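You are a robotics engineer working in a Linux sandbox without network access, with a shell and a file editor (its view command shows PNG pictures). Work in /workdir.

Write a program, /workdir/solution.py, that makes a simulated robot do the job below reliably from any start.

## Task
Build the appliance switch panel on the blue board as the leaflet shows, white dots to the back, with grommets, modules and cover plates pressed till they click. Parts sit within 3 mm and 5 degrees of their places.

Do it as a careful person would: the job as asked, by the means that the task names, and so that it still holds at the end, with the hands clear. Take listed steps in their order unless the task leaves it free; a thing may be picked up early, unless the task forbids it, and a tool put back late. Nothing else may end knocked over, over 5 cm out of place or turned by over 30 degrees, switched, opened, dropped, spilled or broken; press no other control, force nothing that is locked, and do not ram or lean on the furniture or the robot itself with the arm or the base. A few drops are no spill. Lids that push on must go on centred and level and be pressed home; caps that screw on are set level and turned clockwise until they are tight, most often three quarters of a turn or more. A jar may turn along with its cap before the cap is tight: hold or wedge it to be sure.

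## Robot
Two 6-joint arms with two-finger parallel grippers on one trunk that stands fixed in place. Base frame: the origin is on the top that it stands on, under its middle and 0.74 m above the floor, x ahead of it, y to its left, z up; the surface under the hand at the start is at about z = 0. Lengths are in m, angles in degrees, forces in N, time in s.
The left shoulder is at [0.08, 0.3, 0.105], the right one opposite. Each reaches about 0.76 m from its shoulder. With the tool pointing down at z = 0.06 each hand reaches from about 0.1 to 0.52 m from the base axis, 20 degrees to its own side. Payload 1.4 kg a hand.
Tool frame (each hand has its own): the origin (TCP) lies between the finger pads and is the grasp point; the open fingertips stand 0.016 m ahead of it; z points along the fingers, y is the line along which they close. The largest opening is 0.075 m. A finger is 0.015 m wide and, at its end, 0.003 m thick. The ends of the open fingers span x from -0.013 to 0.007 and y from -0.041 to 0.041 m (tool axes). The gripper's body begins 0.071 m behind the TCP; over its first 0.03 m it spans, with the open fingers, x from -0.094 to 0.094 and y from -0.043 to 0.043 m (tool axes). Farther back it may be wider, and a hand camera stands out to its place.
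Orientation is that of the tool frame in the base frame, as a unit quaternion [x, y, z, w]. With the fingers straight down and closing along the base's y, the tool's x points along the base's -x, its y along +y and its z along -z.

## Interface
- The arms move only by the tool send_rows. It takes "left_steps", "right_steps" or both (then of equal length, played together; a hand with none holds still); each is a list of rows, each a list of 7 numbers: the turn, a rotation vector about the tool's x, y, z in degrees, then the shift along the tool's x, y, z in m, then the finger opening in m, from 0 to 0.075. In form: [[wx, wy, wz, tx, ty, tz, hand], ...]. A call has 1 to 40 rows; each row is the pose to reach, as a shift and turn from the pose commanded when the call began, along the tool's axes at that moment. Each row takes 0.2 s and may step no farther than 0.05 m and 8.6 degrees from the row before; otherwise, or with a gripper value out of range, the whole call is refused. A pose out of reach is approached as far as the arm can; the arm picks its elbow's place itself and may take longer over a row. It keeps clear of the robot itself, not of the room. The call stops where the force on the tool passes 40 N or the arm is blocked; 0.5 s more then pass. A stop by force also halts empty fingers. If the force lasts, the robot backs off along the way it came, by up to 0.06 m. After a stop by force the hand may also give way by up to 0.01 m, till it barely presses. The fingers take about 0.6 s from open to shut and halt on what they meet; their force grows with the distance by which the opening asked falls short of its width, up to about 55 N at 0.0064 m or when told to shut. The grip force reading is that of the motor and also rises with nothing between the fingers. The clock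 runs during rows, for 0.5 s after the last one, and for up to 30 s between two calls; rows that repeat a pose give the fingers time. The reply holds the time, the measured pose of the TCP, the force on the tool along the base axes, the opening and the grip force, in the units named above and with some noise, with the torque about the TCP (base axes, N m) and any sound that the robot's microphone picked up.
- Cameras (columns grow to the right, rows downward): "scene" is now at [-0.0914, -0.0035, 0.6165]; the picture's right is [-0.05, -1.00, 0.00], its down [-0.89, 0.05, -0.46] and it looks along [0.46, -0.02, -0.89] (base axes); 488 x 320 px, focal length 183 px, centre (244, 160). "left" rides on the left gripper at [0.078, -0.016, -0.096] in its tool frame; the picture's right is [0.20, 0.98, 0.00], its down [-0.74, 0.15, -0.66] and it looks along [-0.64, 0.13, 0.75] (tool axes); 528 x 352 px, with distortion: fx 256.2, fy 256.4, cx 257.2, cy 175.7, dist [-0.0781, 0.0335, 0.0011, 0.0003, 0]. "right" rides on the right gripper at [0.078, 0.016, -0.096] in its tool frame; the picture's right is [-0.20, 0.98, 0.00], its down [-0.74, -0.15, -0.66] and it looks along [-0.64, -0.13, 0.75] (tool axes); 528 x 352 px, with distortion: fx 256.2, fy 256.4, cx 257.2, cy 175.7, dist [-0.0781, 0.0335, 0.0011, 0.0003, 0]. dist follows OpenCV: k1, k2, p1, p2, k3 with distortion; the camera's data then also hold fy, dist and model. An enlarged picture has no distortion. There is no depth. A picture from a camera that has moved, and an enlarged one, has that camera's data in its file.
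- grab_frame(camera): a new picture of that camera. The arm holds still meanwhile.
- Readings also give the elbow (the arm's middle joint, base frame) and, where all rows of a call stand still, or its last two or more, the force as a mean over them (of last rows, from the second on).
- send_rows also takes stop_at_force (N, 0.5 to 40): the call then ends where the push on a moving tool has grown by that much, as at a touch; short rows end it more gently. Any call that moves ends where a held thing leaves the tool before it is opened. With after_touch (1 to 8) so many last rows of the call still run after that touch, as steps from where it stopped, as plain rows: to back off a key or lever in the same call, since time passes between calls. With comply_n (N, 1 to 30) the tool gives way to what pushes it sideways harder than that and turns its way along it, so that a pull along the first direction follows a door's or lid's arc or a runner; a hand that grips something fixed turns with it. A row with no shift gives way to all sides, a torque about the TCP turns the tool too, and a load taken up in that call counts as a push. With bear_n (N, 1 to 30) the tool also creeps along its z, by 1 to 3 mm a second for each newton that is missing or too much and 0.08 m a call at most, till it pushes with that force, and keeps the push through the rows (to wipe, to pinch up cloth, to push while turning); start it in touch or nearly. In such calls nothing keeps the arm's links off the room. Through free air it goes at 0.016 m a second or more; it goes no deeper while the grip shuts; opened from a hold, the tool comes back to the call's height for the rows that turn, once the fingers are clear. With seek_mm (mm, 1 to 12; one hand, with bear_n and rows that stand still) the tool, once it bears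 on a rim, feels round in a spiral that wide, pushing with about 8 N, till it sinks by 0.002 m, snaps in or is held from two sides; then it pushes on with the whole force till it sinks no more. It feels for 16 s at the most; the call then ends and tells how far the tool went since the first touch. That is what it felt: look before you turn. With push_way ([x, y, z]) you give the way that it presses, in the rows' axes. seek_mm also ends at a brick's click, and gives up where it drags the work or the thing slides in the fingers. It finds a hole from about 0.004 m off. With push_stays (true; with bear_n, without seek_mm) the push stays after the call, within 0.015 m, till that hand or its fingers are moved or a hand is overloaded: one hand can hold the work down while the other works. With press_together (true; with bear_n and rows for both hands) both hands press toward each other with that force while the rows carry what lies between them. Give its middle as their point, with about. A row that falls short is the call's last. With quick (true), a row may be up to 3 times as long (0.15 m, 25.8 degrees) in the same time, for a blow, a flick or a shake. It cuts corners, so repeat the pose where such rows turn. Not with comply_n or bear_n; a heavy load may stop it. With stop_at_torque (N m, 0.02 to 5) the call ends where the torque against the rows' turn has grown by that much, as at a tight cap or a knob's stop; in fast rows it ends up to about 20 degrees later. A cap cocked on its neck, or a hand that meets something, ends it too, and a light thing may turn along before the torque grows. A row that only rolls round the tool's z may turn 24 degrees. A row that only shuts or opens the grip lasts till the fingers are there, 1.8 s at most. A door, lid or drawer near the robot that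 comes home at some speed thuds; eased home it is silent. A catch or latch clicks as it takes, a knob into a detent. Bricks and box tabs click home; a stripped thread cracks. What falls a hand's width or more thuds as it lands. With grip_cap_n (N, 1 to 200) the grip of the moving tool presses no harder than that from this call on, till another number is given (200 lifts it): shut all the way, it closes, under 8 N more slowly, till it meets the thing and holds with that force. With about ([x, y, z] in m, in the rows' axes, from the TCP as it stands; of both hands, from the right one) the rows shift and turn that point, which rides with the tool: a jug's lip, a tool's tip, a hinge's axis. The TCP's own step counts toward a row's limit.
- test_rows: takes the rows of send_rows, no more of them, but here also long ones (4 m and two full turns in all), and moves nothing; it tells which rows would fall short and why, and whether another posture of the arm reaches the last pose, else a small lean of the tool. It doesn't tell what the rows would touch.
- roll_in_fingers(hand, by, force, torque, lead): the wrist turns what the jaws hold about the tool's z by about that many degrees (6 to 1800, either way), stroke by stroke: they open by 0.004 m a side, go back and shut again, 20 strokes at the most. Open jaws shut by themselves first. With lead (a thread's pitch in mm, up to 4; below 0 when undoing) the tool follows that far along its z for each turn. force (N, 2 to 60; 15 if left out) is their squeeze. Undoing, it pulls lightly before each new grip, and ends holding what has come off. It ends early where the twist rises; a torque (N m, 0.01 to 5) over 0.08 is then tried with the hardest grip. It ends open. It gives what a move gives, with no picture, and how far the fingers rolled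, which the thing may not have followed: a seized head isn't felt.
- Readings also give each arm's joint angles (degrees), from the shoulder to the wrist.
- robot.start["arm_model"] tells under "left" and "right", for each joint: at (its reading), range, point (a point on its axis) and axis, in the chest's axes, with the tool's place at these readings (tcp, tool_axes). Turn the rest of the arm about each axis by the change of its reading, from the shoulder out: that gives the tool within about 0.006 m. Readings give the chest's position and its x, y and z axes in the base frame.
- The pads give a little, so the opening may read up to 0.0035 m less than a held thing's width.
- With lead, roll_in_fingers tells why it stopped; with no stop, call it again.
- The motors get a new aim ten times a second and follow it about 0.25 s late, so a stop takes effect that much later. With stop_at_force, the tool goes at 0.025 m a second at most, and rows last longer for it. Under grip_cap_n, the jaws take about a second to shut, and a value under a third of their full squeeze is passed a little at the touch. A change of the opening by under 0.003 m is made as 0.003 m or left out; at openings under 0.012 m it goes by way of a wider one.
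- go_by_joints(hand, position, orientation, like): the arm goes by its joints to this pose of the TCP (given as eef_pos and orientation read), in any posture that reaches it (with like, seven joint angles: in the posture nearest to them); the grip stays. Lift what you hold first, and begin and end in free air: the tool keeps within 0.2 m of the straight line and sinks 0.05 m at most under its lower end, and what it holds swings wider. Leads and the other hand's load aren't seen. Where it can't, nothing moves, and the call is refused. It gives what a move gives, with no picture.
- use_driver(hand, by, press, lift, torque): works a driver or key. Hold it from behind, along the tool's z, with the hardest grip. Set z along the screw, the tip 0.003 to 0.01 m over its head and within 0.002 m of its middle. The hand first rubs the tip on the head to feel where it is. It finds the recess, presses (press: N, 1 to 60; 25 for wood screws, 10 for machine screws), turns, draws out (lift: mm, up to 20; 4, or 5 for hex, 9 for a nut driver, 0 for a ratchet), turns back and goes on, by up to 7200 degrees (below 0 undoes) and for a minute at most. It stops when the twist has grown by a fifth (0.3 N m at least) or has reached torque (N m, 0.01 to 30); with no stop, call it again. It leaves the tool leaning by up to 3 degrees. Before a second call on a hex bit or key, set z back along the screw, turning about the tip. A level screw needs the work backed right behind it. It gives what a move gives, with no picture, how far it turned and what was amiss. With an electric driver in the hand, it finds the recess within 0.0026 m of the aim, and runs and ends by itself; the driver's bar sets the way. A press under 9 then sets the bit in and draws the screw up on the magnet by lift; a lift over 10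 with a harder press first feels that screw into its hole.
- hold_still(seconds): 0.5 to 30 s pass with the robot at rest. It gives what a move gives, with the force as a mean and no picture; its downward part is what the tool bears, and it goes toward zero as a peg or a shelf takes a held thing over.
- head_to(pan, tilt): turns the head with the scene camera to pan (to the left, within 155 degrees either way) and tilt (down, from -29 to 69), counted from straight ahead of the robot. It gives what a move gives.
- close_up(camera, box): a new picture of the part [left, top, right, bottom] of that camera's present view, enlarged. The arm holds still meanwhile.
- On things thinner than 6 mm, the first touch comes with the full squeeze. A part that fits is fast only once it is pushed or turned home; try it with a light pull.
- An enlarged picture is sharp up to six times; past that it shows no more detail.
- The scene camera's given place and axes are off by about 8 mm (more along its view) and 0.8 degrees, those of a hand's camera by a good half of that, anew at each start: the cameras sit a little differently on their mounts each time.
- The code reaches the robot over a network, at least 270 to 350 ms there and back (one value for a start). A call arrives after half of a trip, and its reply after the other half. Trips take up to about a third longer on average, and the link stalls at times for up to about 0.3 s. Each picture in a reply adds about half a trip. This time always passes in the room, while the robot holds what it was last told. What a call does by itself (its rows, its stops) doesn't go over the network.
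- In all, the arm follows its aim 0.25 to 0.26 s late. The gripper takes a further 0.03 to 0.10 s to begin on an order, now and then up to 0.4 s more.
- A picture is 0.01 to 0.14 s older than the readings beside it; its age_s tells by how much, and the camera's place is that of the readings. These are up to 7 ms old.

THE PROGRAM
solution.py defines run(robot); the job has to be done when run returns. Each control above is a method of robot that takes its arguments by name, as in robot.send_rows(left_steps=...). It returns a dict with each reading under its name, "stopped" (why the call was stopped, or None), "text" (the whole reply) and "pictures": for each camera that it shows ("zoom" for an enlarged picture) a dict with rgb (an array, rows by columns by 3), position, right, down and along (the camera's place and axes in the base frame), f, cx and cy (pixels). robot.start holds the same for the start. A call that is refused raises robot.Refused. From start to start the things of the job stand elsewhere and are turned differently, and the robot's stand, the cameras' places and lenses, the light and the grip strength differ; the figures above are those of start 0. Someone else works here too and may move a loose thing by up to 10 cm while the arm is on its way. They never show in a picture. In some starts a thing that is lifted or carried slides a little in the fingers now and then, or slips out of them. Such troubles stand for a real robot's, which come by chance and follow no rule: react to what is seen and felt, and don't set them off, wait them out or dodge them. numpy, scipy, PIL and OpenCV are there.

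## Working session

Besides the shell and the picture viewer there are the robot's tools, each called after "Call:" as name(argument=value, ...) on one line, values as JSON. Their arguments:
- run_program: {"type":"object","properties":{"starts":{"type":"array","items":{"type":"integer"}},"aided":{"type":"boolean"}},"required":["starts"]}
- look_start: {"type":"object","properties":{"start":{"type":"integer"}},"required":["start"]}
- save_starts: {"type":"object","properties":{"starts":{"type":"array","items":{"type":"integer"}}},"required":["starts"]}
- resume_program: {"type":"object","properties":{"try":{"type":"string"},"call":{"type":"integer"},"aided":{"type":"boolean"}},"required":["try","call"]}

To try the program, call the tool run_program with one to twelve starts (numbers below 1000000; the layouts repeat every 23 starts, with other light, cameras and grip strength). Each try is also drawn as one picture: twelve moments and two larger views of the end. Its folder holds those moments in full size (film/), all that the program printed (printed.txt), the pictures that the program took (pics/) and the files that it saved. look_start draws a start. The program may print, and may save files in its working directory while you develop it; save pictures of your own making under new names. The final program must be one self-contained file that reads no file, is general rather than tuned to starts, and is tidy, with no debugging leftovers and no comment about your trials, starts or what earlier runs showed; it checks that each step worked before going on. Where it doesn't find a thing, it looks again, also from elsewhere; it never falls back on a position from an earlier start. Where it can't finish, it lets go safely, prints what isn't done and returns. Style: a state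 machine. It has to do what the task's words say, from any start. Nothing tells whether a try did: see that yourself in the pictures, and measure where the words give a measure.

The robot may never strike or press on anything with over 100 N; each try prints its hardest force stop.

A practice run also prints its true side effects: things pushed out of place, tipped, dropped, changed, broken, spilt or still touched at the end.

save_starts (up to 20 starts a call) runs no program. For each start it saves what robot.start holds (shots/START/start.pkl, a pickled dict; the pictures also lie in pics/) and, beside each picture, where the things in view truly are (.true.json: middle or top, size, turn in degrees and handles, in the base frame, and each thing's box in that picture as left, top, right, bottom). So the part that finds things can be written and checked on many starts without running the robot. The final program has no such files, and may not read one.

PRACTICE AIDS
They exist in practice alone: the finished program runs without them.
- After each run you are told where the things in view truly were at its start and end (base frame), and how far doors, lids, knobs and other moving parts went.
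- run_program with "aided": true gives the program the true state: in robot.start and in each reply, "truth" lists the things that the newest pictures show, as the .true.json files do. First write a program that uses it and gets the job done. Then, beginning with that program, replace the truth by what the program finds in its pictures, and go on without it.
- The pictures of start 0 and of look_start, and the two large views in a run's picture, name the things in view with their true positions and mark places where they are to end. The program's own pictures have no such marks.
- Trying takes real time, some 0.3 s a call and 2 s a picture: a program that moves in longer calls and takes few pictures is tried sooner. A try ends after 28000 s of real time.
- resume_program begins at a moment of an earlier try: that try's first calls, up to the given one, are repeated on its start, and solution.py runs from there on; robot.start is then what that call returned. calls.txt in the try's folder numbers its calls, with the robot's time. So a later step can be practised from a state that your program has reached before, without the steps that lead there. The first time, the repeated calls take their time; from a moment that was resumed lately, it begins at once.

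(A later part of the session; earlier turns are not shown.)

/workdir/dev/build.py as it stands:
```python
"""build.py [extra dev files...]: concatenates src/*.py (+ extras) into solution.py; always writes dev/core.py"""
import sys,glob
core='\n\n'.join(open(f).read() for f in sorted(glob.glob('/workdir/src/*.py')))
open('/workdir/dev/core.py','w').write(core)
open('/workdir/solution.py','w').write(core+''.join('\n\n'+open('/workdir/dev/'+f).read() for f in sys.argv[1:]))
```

```bash
cd /workdir; diff -r src src_v13 2>/dev/null | head; ls; cd dev; python3 build.py; cmp ../solution.py clean_v13.py && echo same; wc ../solution.py
```

```text
cache
dev
mont.py
pics
runs
shots
solution.py
src
src_v1
src_v10
src_v11
src_v12
src_v13
src_v2
src_v3
src_v4
src_v5
src_v6
src_v7
src_v8
src_v9
start0
same
  2199  12948 107035 ../solution.py
```

Call:
run_program(starts=[258,259,260,261,262,263,264,265,266,267,268,269])

```text
start 258: the program ran to its end; ended at 1431 s after 993 calls; force stops 0; side effects: none; picture: runs/062_start258/film.png
truly, at the start (base frame, m): blue mounting board middle [0.359, -0.126, 0.033], turned -89.0 degrees; grid yoke middle [0.135, 0.02, 0.004], turned -92.0 degrees; grid yoke middle [0.263, 0.066, 0.004], turned -89.0 degrees; black fuse carrier middle [0.142, -0.175, 0.011], turned -86.0 degrees; red fuse carrier middle [0.243, -0.334, 0.011], turned -118.0 degrees; cable grommet middle [0.125, -0.442, 0.008], turned -82.0 degrees; brass cover plate middle [0.396, 0.08, 0.008], turned -81.0 degrees; cable grommet middle [0.454, -0.292, 0.008], turned -62.0 degrees; brass cover plate middle [0.518, 0.082, 0.008], turned -109.0 degrees; red switch module middle [0.375, -0.338, 0.019], turned -108.0 degrees; green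 switch module middle [0.302, -0.269, 0.019], turned -102.0 degrees; blue switch module middle [0.291, -0.501, 0.019], turned -71.0 degrees; yellow switch module middle [0.29, -0.395, 0.019], turned -75.0 degrees; grey blank module middle [0.395, -0.276, 0.018], turned -82.0 degrees; white fuse module middle [0.311, -0.317, 0.018], turned -95.0 degrees; white fuse module middle [0.386, -0.421, 0.018], turned -109.0 degrees
truly, at the end (base frame, m): blue mounting board middle [0.359, -0.126, 0.033], turned -88.0 degrees; brown fuse carrier middle [0.318, -0.113, 0.078], turned -89.0 degrees; black fuse carrier middle [0.319, -0.141, 0.078], turned -88.0 degrees; red fuse carrier middle [0.319, -0.169, 0.078], turned -87.0 degrees; brass cover plate middle [0.399, -0.125, 0.064], turned -89.0 degrees; brass cover plate middle [0.319, -0.127, 0.064], turned -89.0 degrees; red switch module middle [0.398, -0.083, 0.063], turned -88.0 degrees; green switch module middle [0.398, -0.111, 0.063], turned -88.0 degrees; blue switch module middle [0.399, -0.139, 0.063], turned -88.0 degrees; yellow switch module middle [0.4, -0.167, 0.063], turned -88.0 degrees; grey blank module middle [0.318, -0.085, 0.062], turned -88.0 degrees; white fuse module middle [0.318, -0.113, 0.062], turned -88.0 degrees; white fuse module middle [0.32, -0.169, 0.062], turned -88.0 degrees; white fuse module middle [0.319, -0.141, 0.062], turned -88.0 degrees; walnut parquet block middle [0.23, 0.3, 0.009], turned -90.0 degrees; black sample frame middle [0.326, 0.54, 0.018], turned -90.0 degrees
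INSERT: the red carrier has jammed

start 259: the program ran to its end; ended at 1228 s after 824 calls; force stops 0; side effects: none; picture: runs/062_start259/film.png
truly, at the start (base frame, m): blue mounting board middle [0.35, -0.135, 0.033], turned -98.0 degrees; grid yoke middle [0.132, -0.037, 0.004], turned -92.0 degrees; grid yoke middle [0.251, 0.099, 0.004], turned -75.0 degrees; black fuse carrier middle [0.148, -0.177, 0.011], turned -105.0 degrees; red fuse carrier middle [0.235, -0.285, 0.011], turned -115.0 degrees; brass cover plate middle [0.392, 0.122, 0.008], turned -95.0 degrees; cable grommet middle [0.504, -0.255, 0.008], turned -102.0 degrees; brass cover plate middle [0.478, 0.117, 0.008], turned -93.0 degrees; red switch module middle [0.431, -0.339, 0.019], turned -81.0 degrees; green switch module middle [0.315, -0.296, 0.019], turned -93.0 degrees; blue switch module middle [0.478, -0.446, 0.019], turned -65.0 degrees; yellow switch module middle [0.306, -0.408, 0.019], turned -85.0 degrees; grey blank module middle [0.404, -0.292, 0.018], turned -87.0 degrees; white fuse module middle [0.305, -0.35, 0.018], turned -102.0 degrees; white fuse module middle [0.388, -0.432, 0.018], turned -100.0 degrees; white fuse module middle [0.401, -0.483, 0.018], turned -95.0 degrees
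truly, at the end (base frame, m): blue mounting board middle [0.35, -0.135, 0.033], turned -98.0 degrees; brown fuse carrier middle [0.312, -0.116, 0.078], turned -98.0 degrees; black fuse carrier middle [0.308, -0.143, 0.078], turned -98.0 degrees; red fuse carrier middle [0.304, -0.17, 0.078], turned -98.0 degrees; brass cover plate middle [0.389, -0.14, 0.064], turned -98.0 degrees; brass cover plate middle [0.31, -0.129, 0.064], turned -98.0 degrees; red switch module middle [0.395, -0.099, 0.063], turned -98.0 degrees; green switch module middle [0.391, -0.127, 0.063], turned -98.0 degrees; blue switch module middle [0.387, -0.154, 0.063], turned -98.0 degrees; yellow switch module middle [0.383, -0.182, 0.063], turned -98.0 degrees; grey blank module middle [0.316, -0.087, 0.062], turned -98.0 degrees; white fuse module middle [0.312, -0.115, 0.062], turned -98.0 degrees; white fuse module middle [0.308, -0.143, 0.062], turned -98.0 degrees; white fuse module middle [0.304, -0.171, 0.062], turned -98.0 degrees; walnut parquet block middle [0.23, 0.3, 0.009], turned -90.0 degrees; black sample frame middle [0.326, 0.54, 0.018], turned -90.0 degrees

start 260: the program ran to its end; ended at 1275 s after 866 calls; force stops 0; side effects: none; picture: runs/062_start260/film.png
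truly, at the start (base frame, m): blue mounting board middle [0.321, -0.143, 0.033], turned -96.0 degrees; grid yoke middle [0.187, 0.059, 0.004], turned -80.0 degrees; grid yoke middle [0.276, 0.114, 0.004], turned -95.0 degrees; brown fuse carrier middle [0.315, -0.441, 0.011], turned -83.0 degrees; black fuse carrier middle [0.126, -0.19, 0.011], turned -98.0 degrees; red fuse carrier middle [0.235, -0.341, 0.011], turned -90.0 degrees; brass cover plate middle [0.402, 0.061, 0.008], turned -92.0 degrees; cable grommet middle [0.502, -0.27, 0.008], turned -107.0 degrees; brass cover plate middle [0.484, 0.085, 0.008], turned -87.0 degrees; red switch module middle [0.422, -0.328, 0.019], turned -91.0 degrees; green switch module middle [0.309, -0.285, 0.019], turned -90.0 degrees; blue switch module middle [0.484, -0.363, 0.019], turned -88.0 degrees; yellow switch module middle [0.308, -0.398, 0.019], turned -93.0 degrees; grey blank module middle [0.481, -0.208, 0.018], turned -61.0 degrees; white fuse module middle [0.294, -0.34, 0.018], turned -65.0 degrees; white fuse module middle [0.41, -0.38, 0.018], turned -119.0 degrees
truly, at the end (base frame, m): blue mounting board middle [0.321, -0.143, 0.033], turned -96.0 degrees; brown fuse carrier middle [0.283, -0.125, 0.078], turned -95.0 degrees; black fuse carrier middle [0.28, -0.154, 0.078], turned -95.0 degrees; red fuse carrier middle [0.277, -0.181, 0.078], turned -95.0 degrees; brass cover plate middle [0.361, -0.147, 0.064], turned -96.0 degrees; brass cover plate middle [0.282, -0.139, 0.064], turned -96.0 degrees; red switch module middle [0.365, -0.106, 0.063], turned -96.0 degrees; green switch module middle [0.363, -0.133, 0.063], turned -95.0 degrees; blue switch module middle [0.36, -0.161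, 0.063], turned -95.0 degrees; yellow switch module middle [0.357, -0.189, 0.063], turned -96.0 degrees; grey blank module middle [0.286, -0.098, 0.062], turned -96.0 degrees; white fuse module middle [0.28, -0.153, 0.062], turned -96.0 degrees; white fuse module middle [0.277, -0.181, 0.062], turned -96.0 degrees; white fuse module middle [0.283, -0.125, 0.062], turned -96.0 degrees; walnut parquet block middle [0.23, 0.3, 0.009], turned -90.0 degrees; walnut parquet block middle [0.3, 0.3, 0.009], turned -90.0 degrees
CARRY: stopped in row 4 (right hand): the held thing left the tool; the commanded pose is now the measured one
RECOVER: the brass cover has slipped out
INSERT: the brass cover has jammed

start 261: the program ran to its end; ended at 1545 s after 1084 calls; force stops 0; side effects: none; picture: runs/062_start261/film.png
truly, at the start (base frame, m): blue mounting board middle [0.328, -0.128, 0.033], turned -95.0 degrees; grid yoke middle [0.148, 0.075, 0.004], turned -61.0 degrees; grid yoke middle [0.294, 0.106, 0.004], turned -111.0 degrees; black fuse carrier middle [0.138, -0.239, 0.011], turned -105.0 degrees; brass cover plate middle [0.396, 0.081, 0.008], turned -90.0 degrees; cable grommet middle [0.473, -0.27, 0.008], turned -87.0 degrees; brass cover plate middle [0.49, 0.075, 0.008], turned -90.0 degrees; red switch module middle [0.386, -0.331, 0.019], turned -94.0 degrees; green switch module middle [0.307, -0.28, 0.019], turned -78.0 degrees; blue switch module middle [0.477, -0.441, 0.019], turned -87.0 degrees; yellow switch module middle [0.307, -0.404, 0.019], turned -84.0 degrees; grey blank module middle [0.387, -0.279, 0.018], turned -89.0 degrees; white fuse module middle [0.303, -0.351, 0.018], turned -86.0 degrees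; white fuse module middle [0.496, -0.338, 0.018], turned -76.0 degrees; white fuse module middle [0.396, -0.496, 0.018], turned -120.0 degrees; oak parquet block middle [0.37, 0.3, 0.009], turned -90.0 degrees
truly, at the end (base frame, m): blue mounting board middle [0.328, -0.128, 0.033], turned -95.0 degrees; brown fuse carrier middle [0.289, -0.11, 0.078], turned -95.0 degrees; black fuse carrier middle [0.287, -0.138, 0.078], turned -96.0 degrees; red fuse carrier middle [0.284, -0.166, 0.078], turned -94.0 degrees; brass cover plate middle [0.368, -0.131, 0.064], turned -96.0 degrees; brass cover plate middle [0.288, -0.124, 0.064], turned -96.0 degrees; red switch module middle [0.372, -0.09, 0.063], turned -95.0 degrees; green switch module middle [0.369, -0.118, 0.063], turned -95.0 degrees; blue switch module middle [0.366, -0.145, 0.063], turned -95.0 degrees; yellow switch module middle [0.364, -0.173, 0.063], turned -95.0 degrees; grey blank module middle [0.292, -0.082, 0.062], turned -95.0 degrees; white fuse module middle [0.289, -0.11, 0.062], turned -96.0 degrees; white fuse module middle [0.284, -0.166, 0.062], turned -95.0 degrees; white fuse module middle [0.287, -0.138, 0.062], turned -96.0 degrees; walnut parquet block middle [0.23, 0.3, 0.009], turned -90.0 degrees; black sample frame middle [0.326, 0.54, 0.018], turned -90.0 degrees
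CARRY: stopped in row 4 (right hand): the held thing left the tool; the commanded pose is now the measured one
RECOVER: the brass cover has slipped out
APPROACH: the brass cover is not where it was

start 262: the program ran to its end; ended at 1239 s after 828 calls; force stops 0; side effects: none; picture: runs/062_start262/film.png
truly, at the start (base frame, m): blue mounting board middle [0.284, -0.142, 0.033], turned -85.0 degrees; grid yoke middle [0.171, 0.079, 0.004], turned -108.0 degrees; grid yoke middle [0.281, 0.106, 0.004], turned -93.0 degrees; black fuse carrier middle [0.24, -0.283, 0.011], turned -85.0 degrees; cable grommet middle [0.192, -0.487, 0.008], turned -92.0 degrees; brass cover plate middle [0.406, 0.1, 0.008], turned -97.0 degrees; cable grommet middle [0.433, -0.15, 0.008], turned -90.0 degrees; brass cover plate middle [0.537, 0.079, 0.008], turned -92.0 degrees; red switch module middle [0.419, -0.334, 0.019], turned -73.0 degrees; green switch module middle [0.445, -0.196, 0.019], turned -101.0 degrees; blue switch module middle [0.334, -0.504, 0.019], turned -85.0 degrees; yellow switch module middle [0.318, -0.4, 0.019], turned -95.0 degrees; grey blank module middle [0.379, -0.284, 0.018], turned -89.0 degrees; white fuse module middle [0.305, -0.323, 0.018], turned -93.0 degrees; white fuse module middle [0.399, -0.415, 0.018], turned -96.0 degrees; white fuse module middle [0.29, -0.445, 0.018], turned -87.0 degrees
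truly, at the end (base frame, m): blue mounting board middle [0.284, -0.142, 0.033], turned -85.0 degrees; brown fuse carrier middle [0.242, -0.131, 0.078], turned -86.0 degrees; black fuse carrier middle [0.245, -0.159, 0.078], turned -84.0 degrees; red fuse carrier middle [0.248, -0.187, 0.078], turned -85.0 degrees; brass cover plate middle [0.324, -0.139, 0.064], turned -86.0 degrees; brass cover plate middle [0.244, -0.145, 0.064], turned -85.0 degrees; red switch module middle [0.32, -0.097, 0.063], turned -85.0 degrees; green switch module middle [0.323, -0.125, 0.063], turned -85.0 degrees; blue switch module middle [0.325, -0.153, 0.063], turned -85.0 degrees; yellow switch module middle [0.327, -0.18, 0.063], turned -85.0 degrees; grey blank module middle [0.241, -0.103, 0.062], turned -85.0 degrees; white fuse module middle [0.243, -0.131, 0.062], turned -86.0 degrees; white fuse module middle [0.247, -0.187, 0.062], turned -85.0 degrees; white fuse module middle [0.245, -0.159, 0.062], turned -85.0 degrees; walnut parquet block middle [0.23, 0.3, 0.009], turned -90.0 degrees; black sample frame middle [0.326, 0.54, 0.018], turned -90.0 degrees

start 263: the program ran to its end; ended at 1626 s after 1120 calls; force stops 0; side effects: none; picture: runs/062_start263/film.png
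truly, at the start (base frame, m): blue mounting board middle [0.342, -0.149, 0.033], turned -90.0 degrees; grid yoke middle [0.18, 0.044, 0.004], turned -71.0 degrees; grid yoke middle [0.278, 0.116, 0.004], turned -84.0 degrees; black fuse carrier middle [0.174, -0.207, 0.011], turned -108.0 degrees; red fuse carrier middle [0.153, -0.276, 0.011], turned -65.0 degrees; cable grommet middle [0.125, -0.442, 0.008], turned -94.0 degrees; brass cover plate middle [0.395, 0.102, 0.008], turned -85.0 degrees; cable grommet middle [0.492, -0.266, 0.008], turned -92.0 degrees; brass cover plate middle [0.487, 0.056, 0.008], turned -97.0 degrees; red switch module middle [0.408, -0.338, 0.019], turned -74.0 degrees; green switch module middle [0.319, -0.294, 0.019], turned -79.0 degrees; blue switch module middle [0.483, -0.379, 0.019], turned -126.0 degrees; yellow switch module middle [0.313, -0.396, 0.019], turned -69.0 degrees; grey blank module middle [0.402, -0.28, 0.018], turned -91.0 degrees; white fuse module middle [0.291, -0.346, 0.018], turned -86.0 degrees; white fuse module middle [0.388, -0.414, 0.018], turned -111.0 degrees
truly, at the end (base frame, m): blue mounting board middle [0.342, -0.149, 0.033], turned -90.0 degrees; brown fuse carrier middle [0.302, -0.136, 0.078], turned -89.0 degrees; black fuse carrier middle [0.302, -0.163, 0.078], turned -89.0 degrees; red fuse carrier middle [0.302, -0.192, 0.078], turned -89.0 degrees; brass cover plate middle [0.382, -0.149, 0.064], turned -90.0 degrees; brass cover plate middle [0.302, -0.149, 0.064], turned -89.0 degrees; red switch module middle [0.382, -0.107, 0.063], turned -89.0 degrees; green switch module middle [0.382, -0.135, 0.063], turned -90.0 degrees; blue switch module middle [0.382, -0.163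, 0.063], turned -89.0 degrees; yellow switch module middle [0.382, -0.191, 0.063], turned -90.0 degrees; grey blank module middle [0.302, -0.107, 0.062], turned -90.0 degrees; white fuse module middle [0.302, -0.135, 0.062], turned -89.0 degrees; white fuse module middle [0.302, -0.191, 0.062], turned -89.0 degrees; white fuse module middle [0.302, -0.163, 0.062], turned -89.0 degrees; walnut parquet block middle [0.23, 0.3, 0.009], turned -90.0 degrees; black sample frame middle [0.326, 0.54, 0.018], turned -90.0 degrees
INSERT: the brown carrier has jammed
INSERT: the brown carrier has jammed

start 264: the program ran to its end; ended at 1664 s after 1106 calls; force stops 0; side effects: none; picture: runs/062_start264/film.png
truly, at the start (base frame, m): blue mounting board middle [0.313, -0.134, 0.033], turned -96.0 degrees; grid yoke middle [0.137, 0.044, 0.004], turned -78.0 degrees; grid yoke middle [0.273, 0.084, 0.004], turned -78.0 degrees; black fuse carrier middle [0.148, -0.224, 0.011], turned -65.0 degrees; red fuse carrier middle [0.258, -0.338, 0.011], turned -75.0 degrees; cable grommet middle [0.16, -0.471, 0.008], turned -110.0 degrees; brass cover plate middle [0.393, 0.082, 0.008], turned -99.0 degrees; cable grommet middle [0.415, -0.29, 0.008], turned -121.0 degrees; brass cover plate middle [0.487, 0.021, 0.008], turned -88.0 degrees; red switch module middle [0.418, -0.348, 0.019], turned -84.0 degrees; green switch module middle [0.312, -0.285, 0.019], turned -80.0 degrees; blue switch module middle [0.44, -0.465, 0.019], turned -92.0 degrees; yellow switch module middle [0.303, -0.404, 0.019], turned -91.0 degrees; grey blank module middle [0.498, -0.21, 0.018], turned -72.0 degrees; white fuse module middle [0.314, -0.355, 0.018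], turned -95.0 degrees; white fuse module middle [0.374, -0.422, 0.018], turned -86.0 degrees
truly, at the end (base frame, m): blue mounting board middle [0.313, -0.134, 0.033], turned -96.0 degrees; brown fuse carrier middle [0.275, -0.116, 0.078], turned -97.0 degrees; black fuse carrier middle [0.272, -0.144, 0.078], turned -96.0 degrees; red fuse carrier middle [0.268, -0.171, 0.078], turned -95.0 degrees; brass cover plate middle [0.353, -0.138, 0.064], turned -96.0 degrees; brass cover plate middle [0.273, -0.129, 0.064], turned -96.0 degrees; red switch module middle [0.357, -0.096, 0.063], turned -96.0 degrees; green switch module middle [0.354, -0.124, 0.063], turned -96.0 degrees; blue switch module middle [0.351, -0.152, 0.063], turned -96.0 degrees; yellow switch module middle [0.348, -0.18, 0.063], turned -96.0 degrees; grey blank module middle [0.278, -0.087, 0.062], turned -96.0 degrees; white fuse module middle [0.275, -0.115, 0.062], turned -96.0 degrees; white fuse module middle [0.268, -0.171, 0.062], turned -96.0 degrees; white fuse module middle [0.271, -0.143, 0.062], turned -96.0 degrees; walnut parquet block middle [0.23, 0.3, 0.009], turned -90.0 degrees; black sample frame middle [0.326, 0.54, 0.018], turned -90.0 degrees
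CARRY: stopped in row 3 (right hand): the held thing left the tool; the commanded pose is now the measured one
RECOVER: the red switch has slipped out
APPROACH: the white fuse is not where it was
INSERT: the brass cover has jammed

start 265: the program ran to its end; ended at 1436 s after 992 calls; force stops 0; side effects: none; picture: runs/062_start265/film.png
truly, at the start (base frame, m): blue mounting board middle [0.308, -0.125, 0.033], turned -93.0 degrees; grid yoke middle [0.157, 0.082, 0.004], turned -70.0 degrees; grid yoke middle [0.308, 0.12, 0.004], turned -97.0 degrees; black fuse carrier middle [0.145, -0.241, 0.011], turned -103.0 degrees; red fuse carrier middle [0.233, -0.264, 0.011], turned -87.0 degrees; cable grommet middle [0.234, -0.327, 0.008], turned -90.0 degrees; brass cover plate middle [0.403, 0.099, 0.008], turned -100.0 degrees; cable grommet middle [0.467, -0.202, 0.008], turned -81.0 degrees; brass cover plate middle [0.496, 0.003, 0.008], turned -91.0 degrees; red switch module middle [0.426, -0.34, 0.019], turned -90.0 degrees; green switch module middle [0.301, -0.288, 0.019], turned -89.0 degrees; blue switch module middle [0.398, -0.472, 0.019], turned -124.0 degrees; yellow switch module middle [0.292, -0.388, 0.019], turned -82.0 degrees; grey blank module middle [0.398, -0.284, 0.018], turned -70.0 degrees; white fuse module middle [0.321, -0.333, 0.018], turned -96.0 degrees; white fuse module middle [0.365, -0.382, 0.018], turned -85.0 degrees
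truly, at the end (base frame, m): blue mounting board middle [0.308, -0.126, 0.033], turned -93.0 degrees; brown fuse carrier middle [0.268, -0.109, 0.078], turned -92.0 degrees; black fuse carrier middle [0.267, -0.138, 0.078], turned -93.0 degrees; red fuse carrier middle [0.265, -0.165, 0.078], turned -92.0 degrees; brass cover plate middle [0.348, -0.127, 0.064], turned -93.0 degrees; brass cover plate middle [0.268, -0.124, 0.064], turned -93.0 degrees; red switch module middle [0.349, -0.086, 0.063], turned -92.0 degrees; green switch module middle [0.348, -0.113, 0.063], turned -92.0 degrees; blue switch module middle [0.347, -0.141, 0.063], turned -92.0 degrees; yellow switch module middle [0.346, -0.169, 0.063], turned -92.0 degrees; grey blank module middle [0.27, -0.082, 0.062], turned -93.0 degrees; white fuse module middle [0.268, -0.11, 0.062], turned -93.0 degrees; white fuse module middle [0.267, -0.138, 0.062], turned -93.0 degrees; white fuse module middle [0.266, -0.166, 0.062], turned -93.0 degrees; walnut parquet block middle [0.23, 0.3, 0.009], turned -90.0 degrees; black sample frame middle [0.326, 0.54, 0.018], turned -90.0 degrees
INSERT: the black grommet has jammed
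APPROACH: the steel yoke is not where it was
INSERT: the brass cover has jammed

start 266: the program ran to its end; ended at 1377 s after 945 calls; force stops 0; side effects: none; picture: runs/062_start266/film.png
truly, at the start (base frame, m): blue mounting board middle [0.317, -0.135, 0.033], turned -90.0 degrees; grid yoke middle [0.209, 0.1, 0.004], turned -98.0 degrees; grid yoke middle [0.31, 0.103, 0.004], turned -89.0 degrees; black fuse carrier middle [0.107, -0.158, 0.011], turned -100.0 degrees; cable grommet middle [0.136, -0.431, 0.008], turned -73.0 degrees; brass cover plate middle [0.388, 0.074, 0.008], turned -94.0 degrees; cable grommet middle [0.463, -0.283, 0.008], turned -107.0 degrees; brass cover plate middle [0.563, 0.065, 0.008], turned -103.0 degrees; red switch module middle [0.444, -0.36, 0.019], turned -86.0 degrees; green switch module middle [0.288, -0.276, 0.019], turned -88.0 degrees; blue switch module middle [0.293, -0.495, 0.019], turned -89.0 degrees; yellow switch module middle [0.309, -0.401, 0.019], turned -88.0 degrees; grey blank module middle [0.38, -0.278, 0.018], turned -96.0 degrees; white fuse module middle [0.368, -0.333, 0.018], turned -85.0 degrees; white fuse module middle [0.371, -0.411, 0.018], turned -117.0 degrees; white fuse module middle [0.306, -0.333, 0.018], turned -69.0 degrees
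truly, at the end (base frame, m): blue mounting board middle [0.317, -0.135, 0.033], turned -90.0 degrees; brown fuse carrier middle [0.276, -0.122, 0.078], turned -90.0 degrees; black fuse carrier middle [0.277, -0.149, 0.078], turned -90.0 degrees; red fuse carrier middle [0.277, -0.177, 0.078], turned -90.0 degrees; brass cover plate middle [0.357, -0.135, 0.064], turned -90.0 degrees; brass cover plate middle [0.277, -0.135, 0.064], turned -90.0 degrees; red switch module middle [0.357, -0.093, 0.063], turned -89.0 degrees; green switch module middle [0.357, -0.121, 0.063], turned -90.0 degrees; blue switch module middle [0.357, -0.149, 0.063], turned -90.0 degrees; yellow switch module middle [0.357, -0.177, 0.063], turned -89.0 degrees; grey blank module middle [0.277, -0.093, 0.062], turned -90.0 degrees; white fuse module middle [0.277, -0.149, 0.062], turned -90.0 degrees; white fuse module middle [0.277, -0.177, 0.062], turned -90.0 degrees; white fuse module middle [0.277, -0.121, 0.062], turned -90.0 degrees; walnut parquet block middle [0.23, 0.3, 0.009], turned -90.0 degrees; black sample frame middle [0.326, 0.54, 0.018], turned -90.0 degrees
INSERT: the brass cover has jammed

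start 267: the program ran to its end; ended at 1375 s after 999 calls; force stops 0; side effects: none; picture: runs/062_start267/film.png
truly, at the start (base frame, m): blue mounting board middle [0.325, -0.143, 0.033], turned -88.0 degrees; grid yoke middle [0.152, 0.004, 0.004], turned -98.0 degrees; grid yoke middle [0.289, 0.09, 0.004], turned -115.0 degrees; brown fuse carrier middle [0.306, -0.441, 0.011], turned -98.0 degrees; black fuse carrier middle [0.134, -0.239, 0.011], turned -64.0 degrees; cable grommet middle [0.139, -0.452, 0.008], turned -62.0 degrees; brass cover plate middle [0.414, 0.102, 0.008], turned -90.0 degrees; cable grommet middle [0.504, -0.171, 0.008], turned -59.0 degrees; brass cover plate middle [0.496, 0.08, 0.008], turned -85.0 degrees; red switch module middle [0.446, -0.356, 0.019], turned -56.0 degrees; green switch module middle [0.301, -0.284, 0.019], turned -86.0 degrees; blue switch module middle [0.431, -0.446, 0.019], turned -94.0 degrees; yellow switch module middle [0.294, -0.386, 0.019], turned -95.0 degrees; grey blank module middle [0.398, -0.3, 0.018], turned -92.0 degrees; white fuse module middle [0.33, -0.333, 0.018], turned -98.0 degrees; white fuse module middle [0.362, -0.401, 0.018], turned -101.0 degrees
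truly, at the end (base frame, m): blue mounting board middle [0.325, -0.143, 0.033], turned -88.0 degrees; brown fuse carrier middle [0.285, -0.131, 0.078], turned -87.0 degrees; black fuse carrier middle [0.285, -0.159, 0.078], turned -88.0 degrees; red fuse carrier middle [0.286, -0.186, 0.078], turned -88.0 degrees; brass cover plate middle [0.365, -0.142, 0.064], turned -88.0 degrees; brass cover plate middle [0.285, -0.144, 0.064], turned -88.0 degrees; red switch module middle [0.364, -0.1, 0.063], turned -88.0 degrees; green switch module middle [0.365, -0.128, 0.063], turned -88.0 degrees; blue switch module middle [0.366, -0.156, 0.063], turned -88.0 degrees; yellow switch module middle [0.367, -0.184, 0.063], turned -88.0 degrees; grey blank module middle [0.284, -0.102, 0.062], turned -88.0 degrees; white fuse module middle [0.285, -0.13, 0.062], turned -88.0 degrees; white fuse module middle [0.287, -0.186, 0.062], turned -88.0 degrees; white fuse module middle [0.286, -0.158, 0.062], turned -88.0 degrees; walnut parquet block middle [0.23, 0.3, 0.009], turned -90.0 degrees; black sample frame middle [0.326, 0.54, 0.018], turned -90.0 degrees
INSERT: the white fuse has jammed

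start 268: the program ran to its end; ended at 1497 s after 1099 calls; force stops 0; side effects: none; picture: runs/062_start268/film.png
truly, at the start (base frame, m): blue mounting board middle [0.316, -0.14, 0.033], turned -86.0 degrees; grid yoke middle [0.213, 0.119, 0.004], turned -101.0 degrees; grid yoke middle [0.307, 0.091, 0.004], turned -84.0 degrees; brown fuse carrier middle [0.141, -0.267, 0.011], turned -128.0 degrees; black fuse carrier middle [0.136, -0.193, 0.011], turned -101.0 degrees; brass cover plate middle [0.41, 0.062, 0.008], turned -93.0 degrees; cable grommet middle [0.481, -0.211, 0.008], turned -87.0 degrees; brass cover plate middle [0.49, 0.075, 0.008], turned -90.0 degrees; red switch module middle [0.404, -0.333, 0.019], turned -86.0 degrees; green switch module middle [0.32, -0.279, 0.019], turned -87.0 degrees; blue switch module middle [0.412, -0.453, 0.019], turned -86.0 degrees; yellow switch module middle [0.32, -0.39, 0.019], turned -95.0 degrees; grey blank module middle [0.383, -0.285, 0.018], turned -90.0 degrees; white fuse module middle [0.324, -0.34, 0.018], turned -82.0 degrees; white fuse module middle [0.421, -0.406, 0.018], turned -79.0 degrees; white fuse module middle [0.328, -0.456, 0.018], turned -103.0 degrees
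truly, at the end (base frame, m): blue mounting board middle [0.316, -0.14, 0.033], turned -86.0 degrees; brown fuse carrier middle [0.274, -0.13, 0.078], turned -85.0 degrees; black fuse carrier middle [0.277, -0.158, 0.078], turned -86.0 degrees; red fuse carrier middle [0.279, -0.185, 0.078], turned -85.0 degrees; brass cover plate middle [0.356, -0.137, 0.064], turned -85.0 degrees; brass cover plate middle [0.276, -0.144, 0.064], turned -85.0 degrees; red switch module middle [0.352, -0.095, 0.063], turned -85.0 degrees; green switch module middle [0.354, -0.123, 0.063], turned -85.0 degrees; blue switch module middle [0.357, -0.151, 0.063], turned -86.0 degrees; yellow switch module middle [0.359, -0.179, 0.063], turned -85.0 degrees; grey blank module middle [0.272, -0.102, 0.062], turned -86.0 degrees; white fuse module middle [0.275, -0.13, 0.062], turned -86.0 degrees; white fuse module middle [0.279, -0.185, 0.062], turned -85.0 degrees; white fuse module middle [0.277, -0.157, 0.062], turned -85.0 degrees; walnut parquet block middle [0.23, 0.3, 0.009], turned -90.0 degrees; black sample frame middle [0.326, 0.54, 0.018], turned -90.0 degrees

start 269: the program ran to its end; ended at 1662 s after 1228 calls; force stops 0; side effects: none; picture: runs/062_start269/film.png
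truly, at the start (base frame, m): blue mounting board middle [0.331, -0.134, 0.033], turned -99.0 degrees; grid yoke middle [0.109, 0.035, 0.004], turned -70.0 degrees; grid yoke middle [0.26, 0.112, 0.004], turned -101.0 degrees; black fuse carrier middle [0.143, -0.228, 0.011], turned -90.0 degrees; red fuse carrier middle [0.171, -0.308, 0.011], turned -106.0 degrees; cable grommet middle [0.144, -0.448, 0.008], turned -122.0 degrees; brass cover plate middle [0.399, 0.107, 0.008], turned -91.0 degrees; cable grommet middle [0.509, -0.2, 0.008], turned -91.0 degrees; brass cover plate middle [0.484, 0.123, 0.008], turned -93.0 degrees; red switch module middle [0.466, -0.354, 0.019], turned -99.0 degrees; green switch module middle [0.3, -0.294, 0.019], turned -89.0 degrees; blue switch module middle [0.394, -0.497, 0.019], turned -84.0 degrees; yellow switch module middle [0.377, -0.344, 0.019], turned -73.0 degrees; grey blank module middle [0.389, -0.288, 0.018], turned -92.0 degrees; white fuse module middle [0.31, -0.366, 0.018], turned -99.0 degrees; white fuse module middle [0.438, -0.415, 0.018], turned -113.0 degrees
truly, at the end (base frame, m): blue mounting board middle [0.331, -0.134, 0.033], turned -99.0 degrees; brown fuse carrier middle [0.293, -0.114, 0.078], turned -100.0 degrees; black fuse carrier middle [0.289, -0.141, 0.078], turned -100.0 degrees; red fuse carrier middle [0.285, -0.168, 0.078], turned -100.0 degrees; brass cover plate middle [0.37, -0.14, 0.064], turned -99.0 degrees; brass cover plate middle [0.291, -0.127, 0.064], turned -99.0 degrees; red switch module middle [0.377, -0.099, 0.063], turned -100.0 degrees; green switch module middle [0.372, -0.126, 0.063], turned -100.0 degrees; blue switch module middle [0.368, -0.154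, 0.063], turned -100.0 degrees; yellow switch module middle [0.363, -0.182, 0.063], turned -100.0 degrees; grey blank module middle [0.298, -0.086, 0.062], turned -100.0 degrees; white fuse module middle [0.293, -0.113, 0.062], turned -100.0 degrees; white fuse module middle [0.284, -0.169, 0.062], turned -100.0 degrees; white fuse module middle [0.289, -0.141, 0.062], turned -100.0 degrees; walnut parquet block middle [0.23, 0.3, 0.009], turned -90.0 degrees; black sample frame middle [0.326, 0.54, 0.018], turned -90.0 degrees
```

```bash
cd /workdir/dev; export OMP_NUM_THREADS=1; sed -n 1,80p ev.py; python3 ev.py 062 | grep "==\|<"; ls ../runs/062_start264
```

```text
"""ev.py run [starts]: only the unusual lines"""
import sys,subprocess,glob,re
ss=sys.argv[2:] or sorted((d.split('start')[1] for d in glob.glob(f'/workdir/runs/{sys.argv[1]}_*')),key=int)
for s in ss:
    print('==',s); n=0
    for l in subprocess.run(['python3','brief.py',f'{sys.argv[1]}:{s}'],capture_output=True,text=True).stdout.split('\n'):
        l=re.sub(r'<>> \d+ stopped in row \d+ \(right hand\): the held thing left the tool>(?! <)','',l)
        if '<' in l or 'RELAY' in l and 'cover' not in l or 'LEFT' in l:
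            l=re.sub(r'c\(o\d+ x0.0 z0.0 r0\)|\d+:rec |\d+:sea ?|\(right hand\)|>> |in row \d+ ','',l); l=re.sub(r'<(\w+): the arm was stopped on its way \(.*?\)>',r'<\1 stop>',l).replace('the held thing left the tool','LEFT-TOOL')
            n+=1
            if n<8: print(re.sub(r' +',' ',l)[:420])
== 258
== 259
== 260
== 261
== 262
== 263
== 264
== 265
== 266
== 267
== 268
== 269
calls.txt
film
film.png
pics
printed.txt
solution.py
```

View /workdir/runs/062_start264/film.png

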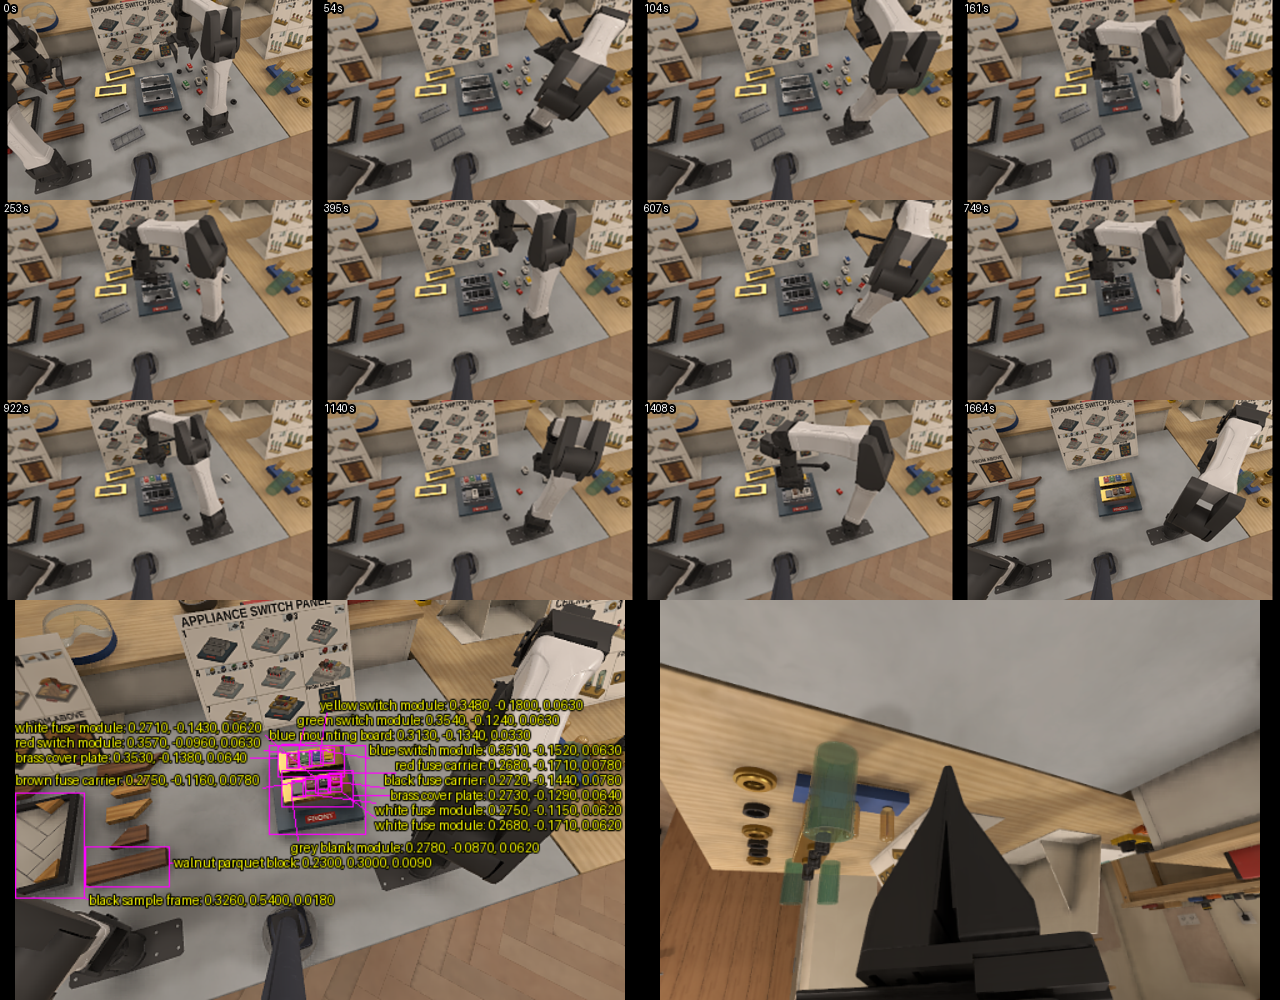

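```bash
cd /workdir; ls runs/062_start264/film | head -30; cmp solution.py runs/062_start264/solution.py && echo "same file as run"; grep -n -i "open(\|pickle\|truth\|imwrite\|\.save\|debug\|TODO\|trial\|start [0-9]\|earlier run\|sleep" solution.py; grep -n "^import\|^from" solution.py; grep -n "print(" solution.py; python3 -m pyflakes solution.py 2>&1 | head; cat runs/062_start*/printed.txt | sort | uniq -c
```

```text
00_0s.png
01_54s.png
02_104s.png
03_161s.png
04_253s.png
05_395s.png
06_607s.png
07_749s.png
08_922s.png
09_1140s.png
10_1408s.png
11_1664s.png
same file as run
12:import itertools
13:import re
14:from collections import namedtuple
15:from contextlib import suppress
16:from enum import Enum, auto
17:from functools import cache
19:import cv2
20:import numpy as np
21:from scipy import sparse
22:from scipy.spatial import ConvexHull
23:from scipy.spatial.transform import Rotation
1835:                print(f'{state.name}: {setback}')
1839:            print(f'Not done: the {step.colour} {step.kind.name} in the {"back" if step.y == BACK else "front"} box.')
2156:            print(f'RECOVER: the {self.part} has slipped out')
python3.13: No module named pyflakes
      1 APPROACH: the brass cover is not where it was
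      1 APPROACH: the steel yoke is not where it was
      1 APPROACH: the white fuse is not where it was
      1 CARRY: stopped in row 3 (right hand): the held thing left the tool; the commanded pose is now the measured one
      2 CARRY: stopped in row 4 (right hand): the held thing left the tool; the commanded pose is now the measured one
      1 INSERT: the black grommet has jammed
      4 INSERT: the brass cover has jammed
      2 INSERT: the brown carrier has jammed
      1 INSERT: the red carrier has jammed
      1 INSERT: the white fuse has jammed
      2 RECOVER: the brass cover has slipped out
      1 RECOVER: the red switch has slipped out
```

```bash
cd /workdir; sed -n 1,60p solution.py; grep -n "^class \|^def " solution.py
```

```text
"""Builds the appliance switch panel on the blue board.

The hand camera finds the board and the parts by their edges. One Kalman filter
holds their poses together with the errors of the arm and its camera. A state
machine (Job) takes each part in the leaflet's order, lines it up over its place
by sight, presses it home and checks that it sits. A part that has been moved or
has fallen is looked for anew and, if need be, stood up on the table first.

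Lengths are in mm and angles in radians, unless a name or a function says degrees.
A pose is a 4 x 4 matrix; a twist is a rotation vector followed by a shift.
"""
import itertools
import re
from collections import namedtuple
from contextlib import suppress
from enum import Enum, auto
from functools import cache

import cv2
import numpy as np
from scipy import sparse
from scipy.spatial import ConvexHull
from scipy.spatial.transform import Rotation

DEG = np.pi / 180


# ---------------------------------------------------------------- geometry

inv = np.linalg.inv
norm = np.linalg.norm


def frame(axes=None, origin=(0, 0, 0)):
    pose = np.eye(4)
    pose[:3, 3] = origin
    if axes is not None:
        pose[:3, :3] = axes
    return pose


def shift(x=0.0, y=0.0, z=0.0):
    return frame(origin=(x, y, z))


def rotation(vector):
    return cv2.Rodrigues(np.asarray(vector, float))[0]


def turn(x=0.0, y=0.0, z=0.0):
    """The pose turned by this rotation vector, in degrees."""
    return frame(rotation(np.radians([x, y, z])))


def from_twist(twist):
    return frame(rotation(twist[:3]), twist[3:])


def to_twist(pose):
    return np.r_[Rotation.from_matrix(pose[:3, :3]).as_rotvec(), pose[:3, 3]]
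34:def frame(axes=None, origin=(0, 0, 0)):
42:def shift(x=0.0, y=0.0, z=0.0):
46:def rotation(vector):
50:def turn(x=0.0, y=0.0, z=0.0):
55:def from_twist(twist):
59:def to_twist(pose):
63:def adjoint(pose):
69:def apply(pose, points):
73:def raised(pose, height):
77:def heading(pose):
82:def tilt(pose):
87:def facing(way):
92:def apart(first, second):
98:def off(pose, goal):
103:def within(twist, limits):
107:def spread(lean, yaw, across, up):
117:class Shape:
197:def rectangle(width, length, z, x=0.0, y=0.0):
201:def circle(diameter, z, x=0.0, y=0.0, count=24):
214:def board_shape():
226:def yoke_shape():
235:def module_shape(head, top):
240:def grommet_shape():
245:def carrier_shape():
250:def cover_shape():
256:def stand_shape():
280:def hand_shape(opening):
293:def hand_spheres(opening, camera):
321:def patch(z, xs, ys):
325:def yoke_face():
389:def warped(image, mapping, size):
394:def edge_field(image):
400:def balance(slopes):
407:def misfit(seen, colours, glare_cost=0.1):
415:class View:
616:def evidence(places, ways):
624:def thinned(points, normals):
630:def aspects(shape):
656:def skin(shape):
667:class Patch:
708:def blurred(field, sigma):
712:class Relief:
744:class Hunt:
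850:def agree(shape, first, second, degrees=12):
858:class Belief:
891:class Body:
944:class Setback(Exception):
948:class NoWay(Setback):
952:class Jam(Setback):
956:def camera_reading(picture):
961:class Linkage:
1064:class Arm:
1263:class Thing(Body):
1304:class World:
1463:def spotting_cov(kind, pose):
1486:def hold(kind, side, lean, along=0.0):
1492:def holds(kind, easy=False):
1504:def askew_holds(kind):
1513:def handles(kind):
1526:def odd_holds(kind, pose):
1539:def attitudes(shape, grasp):
1546:def lean_of(tool):
1550:def outline(shape, z):
1556:def backed(tool, distance):
1560:def rotated(choices, count):
1567:class Planner:
1766:def steps(start, end):
1788:class State(Enum):
1815:class Job:
2194:def seat_of(step):
2198:def run(robot):
```

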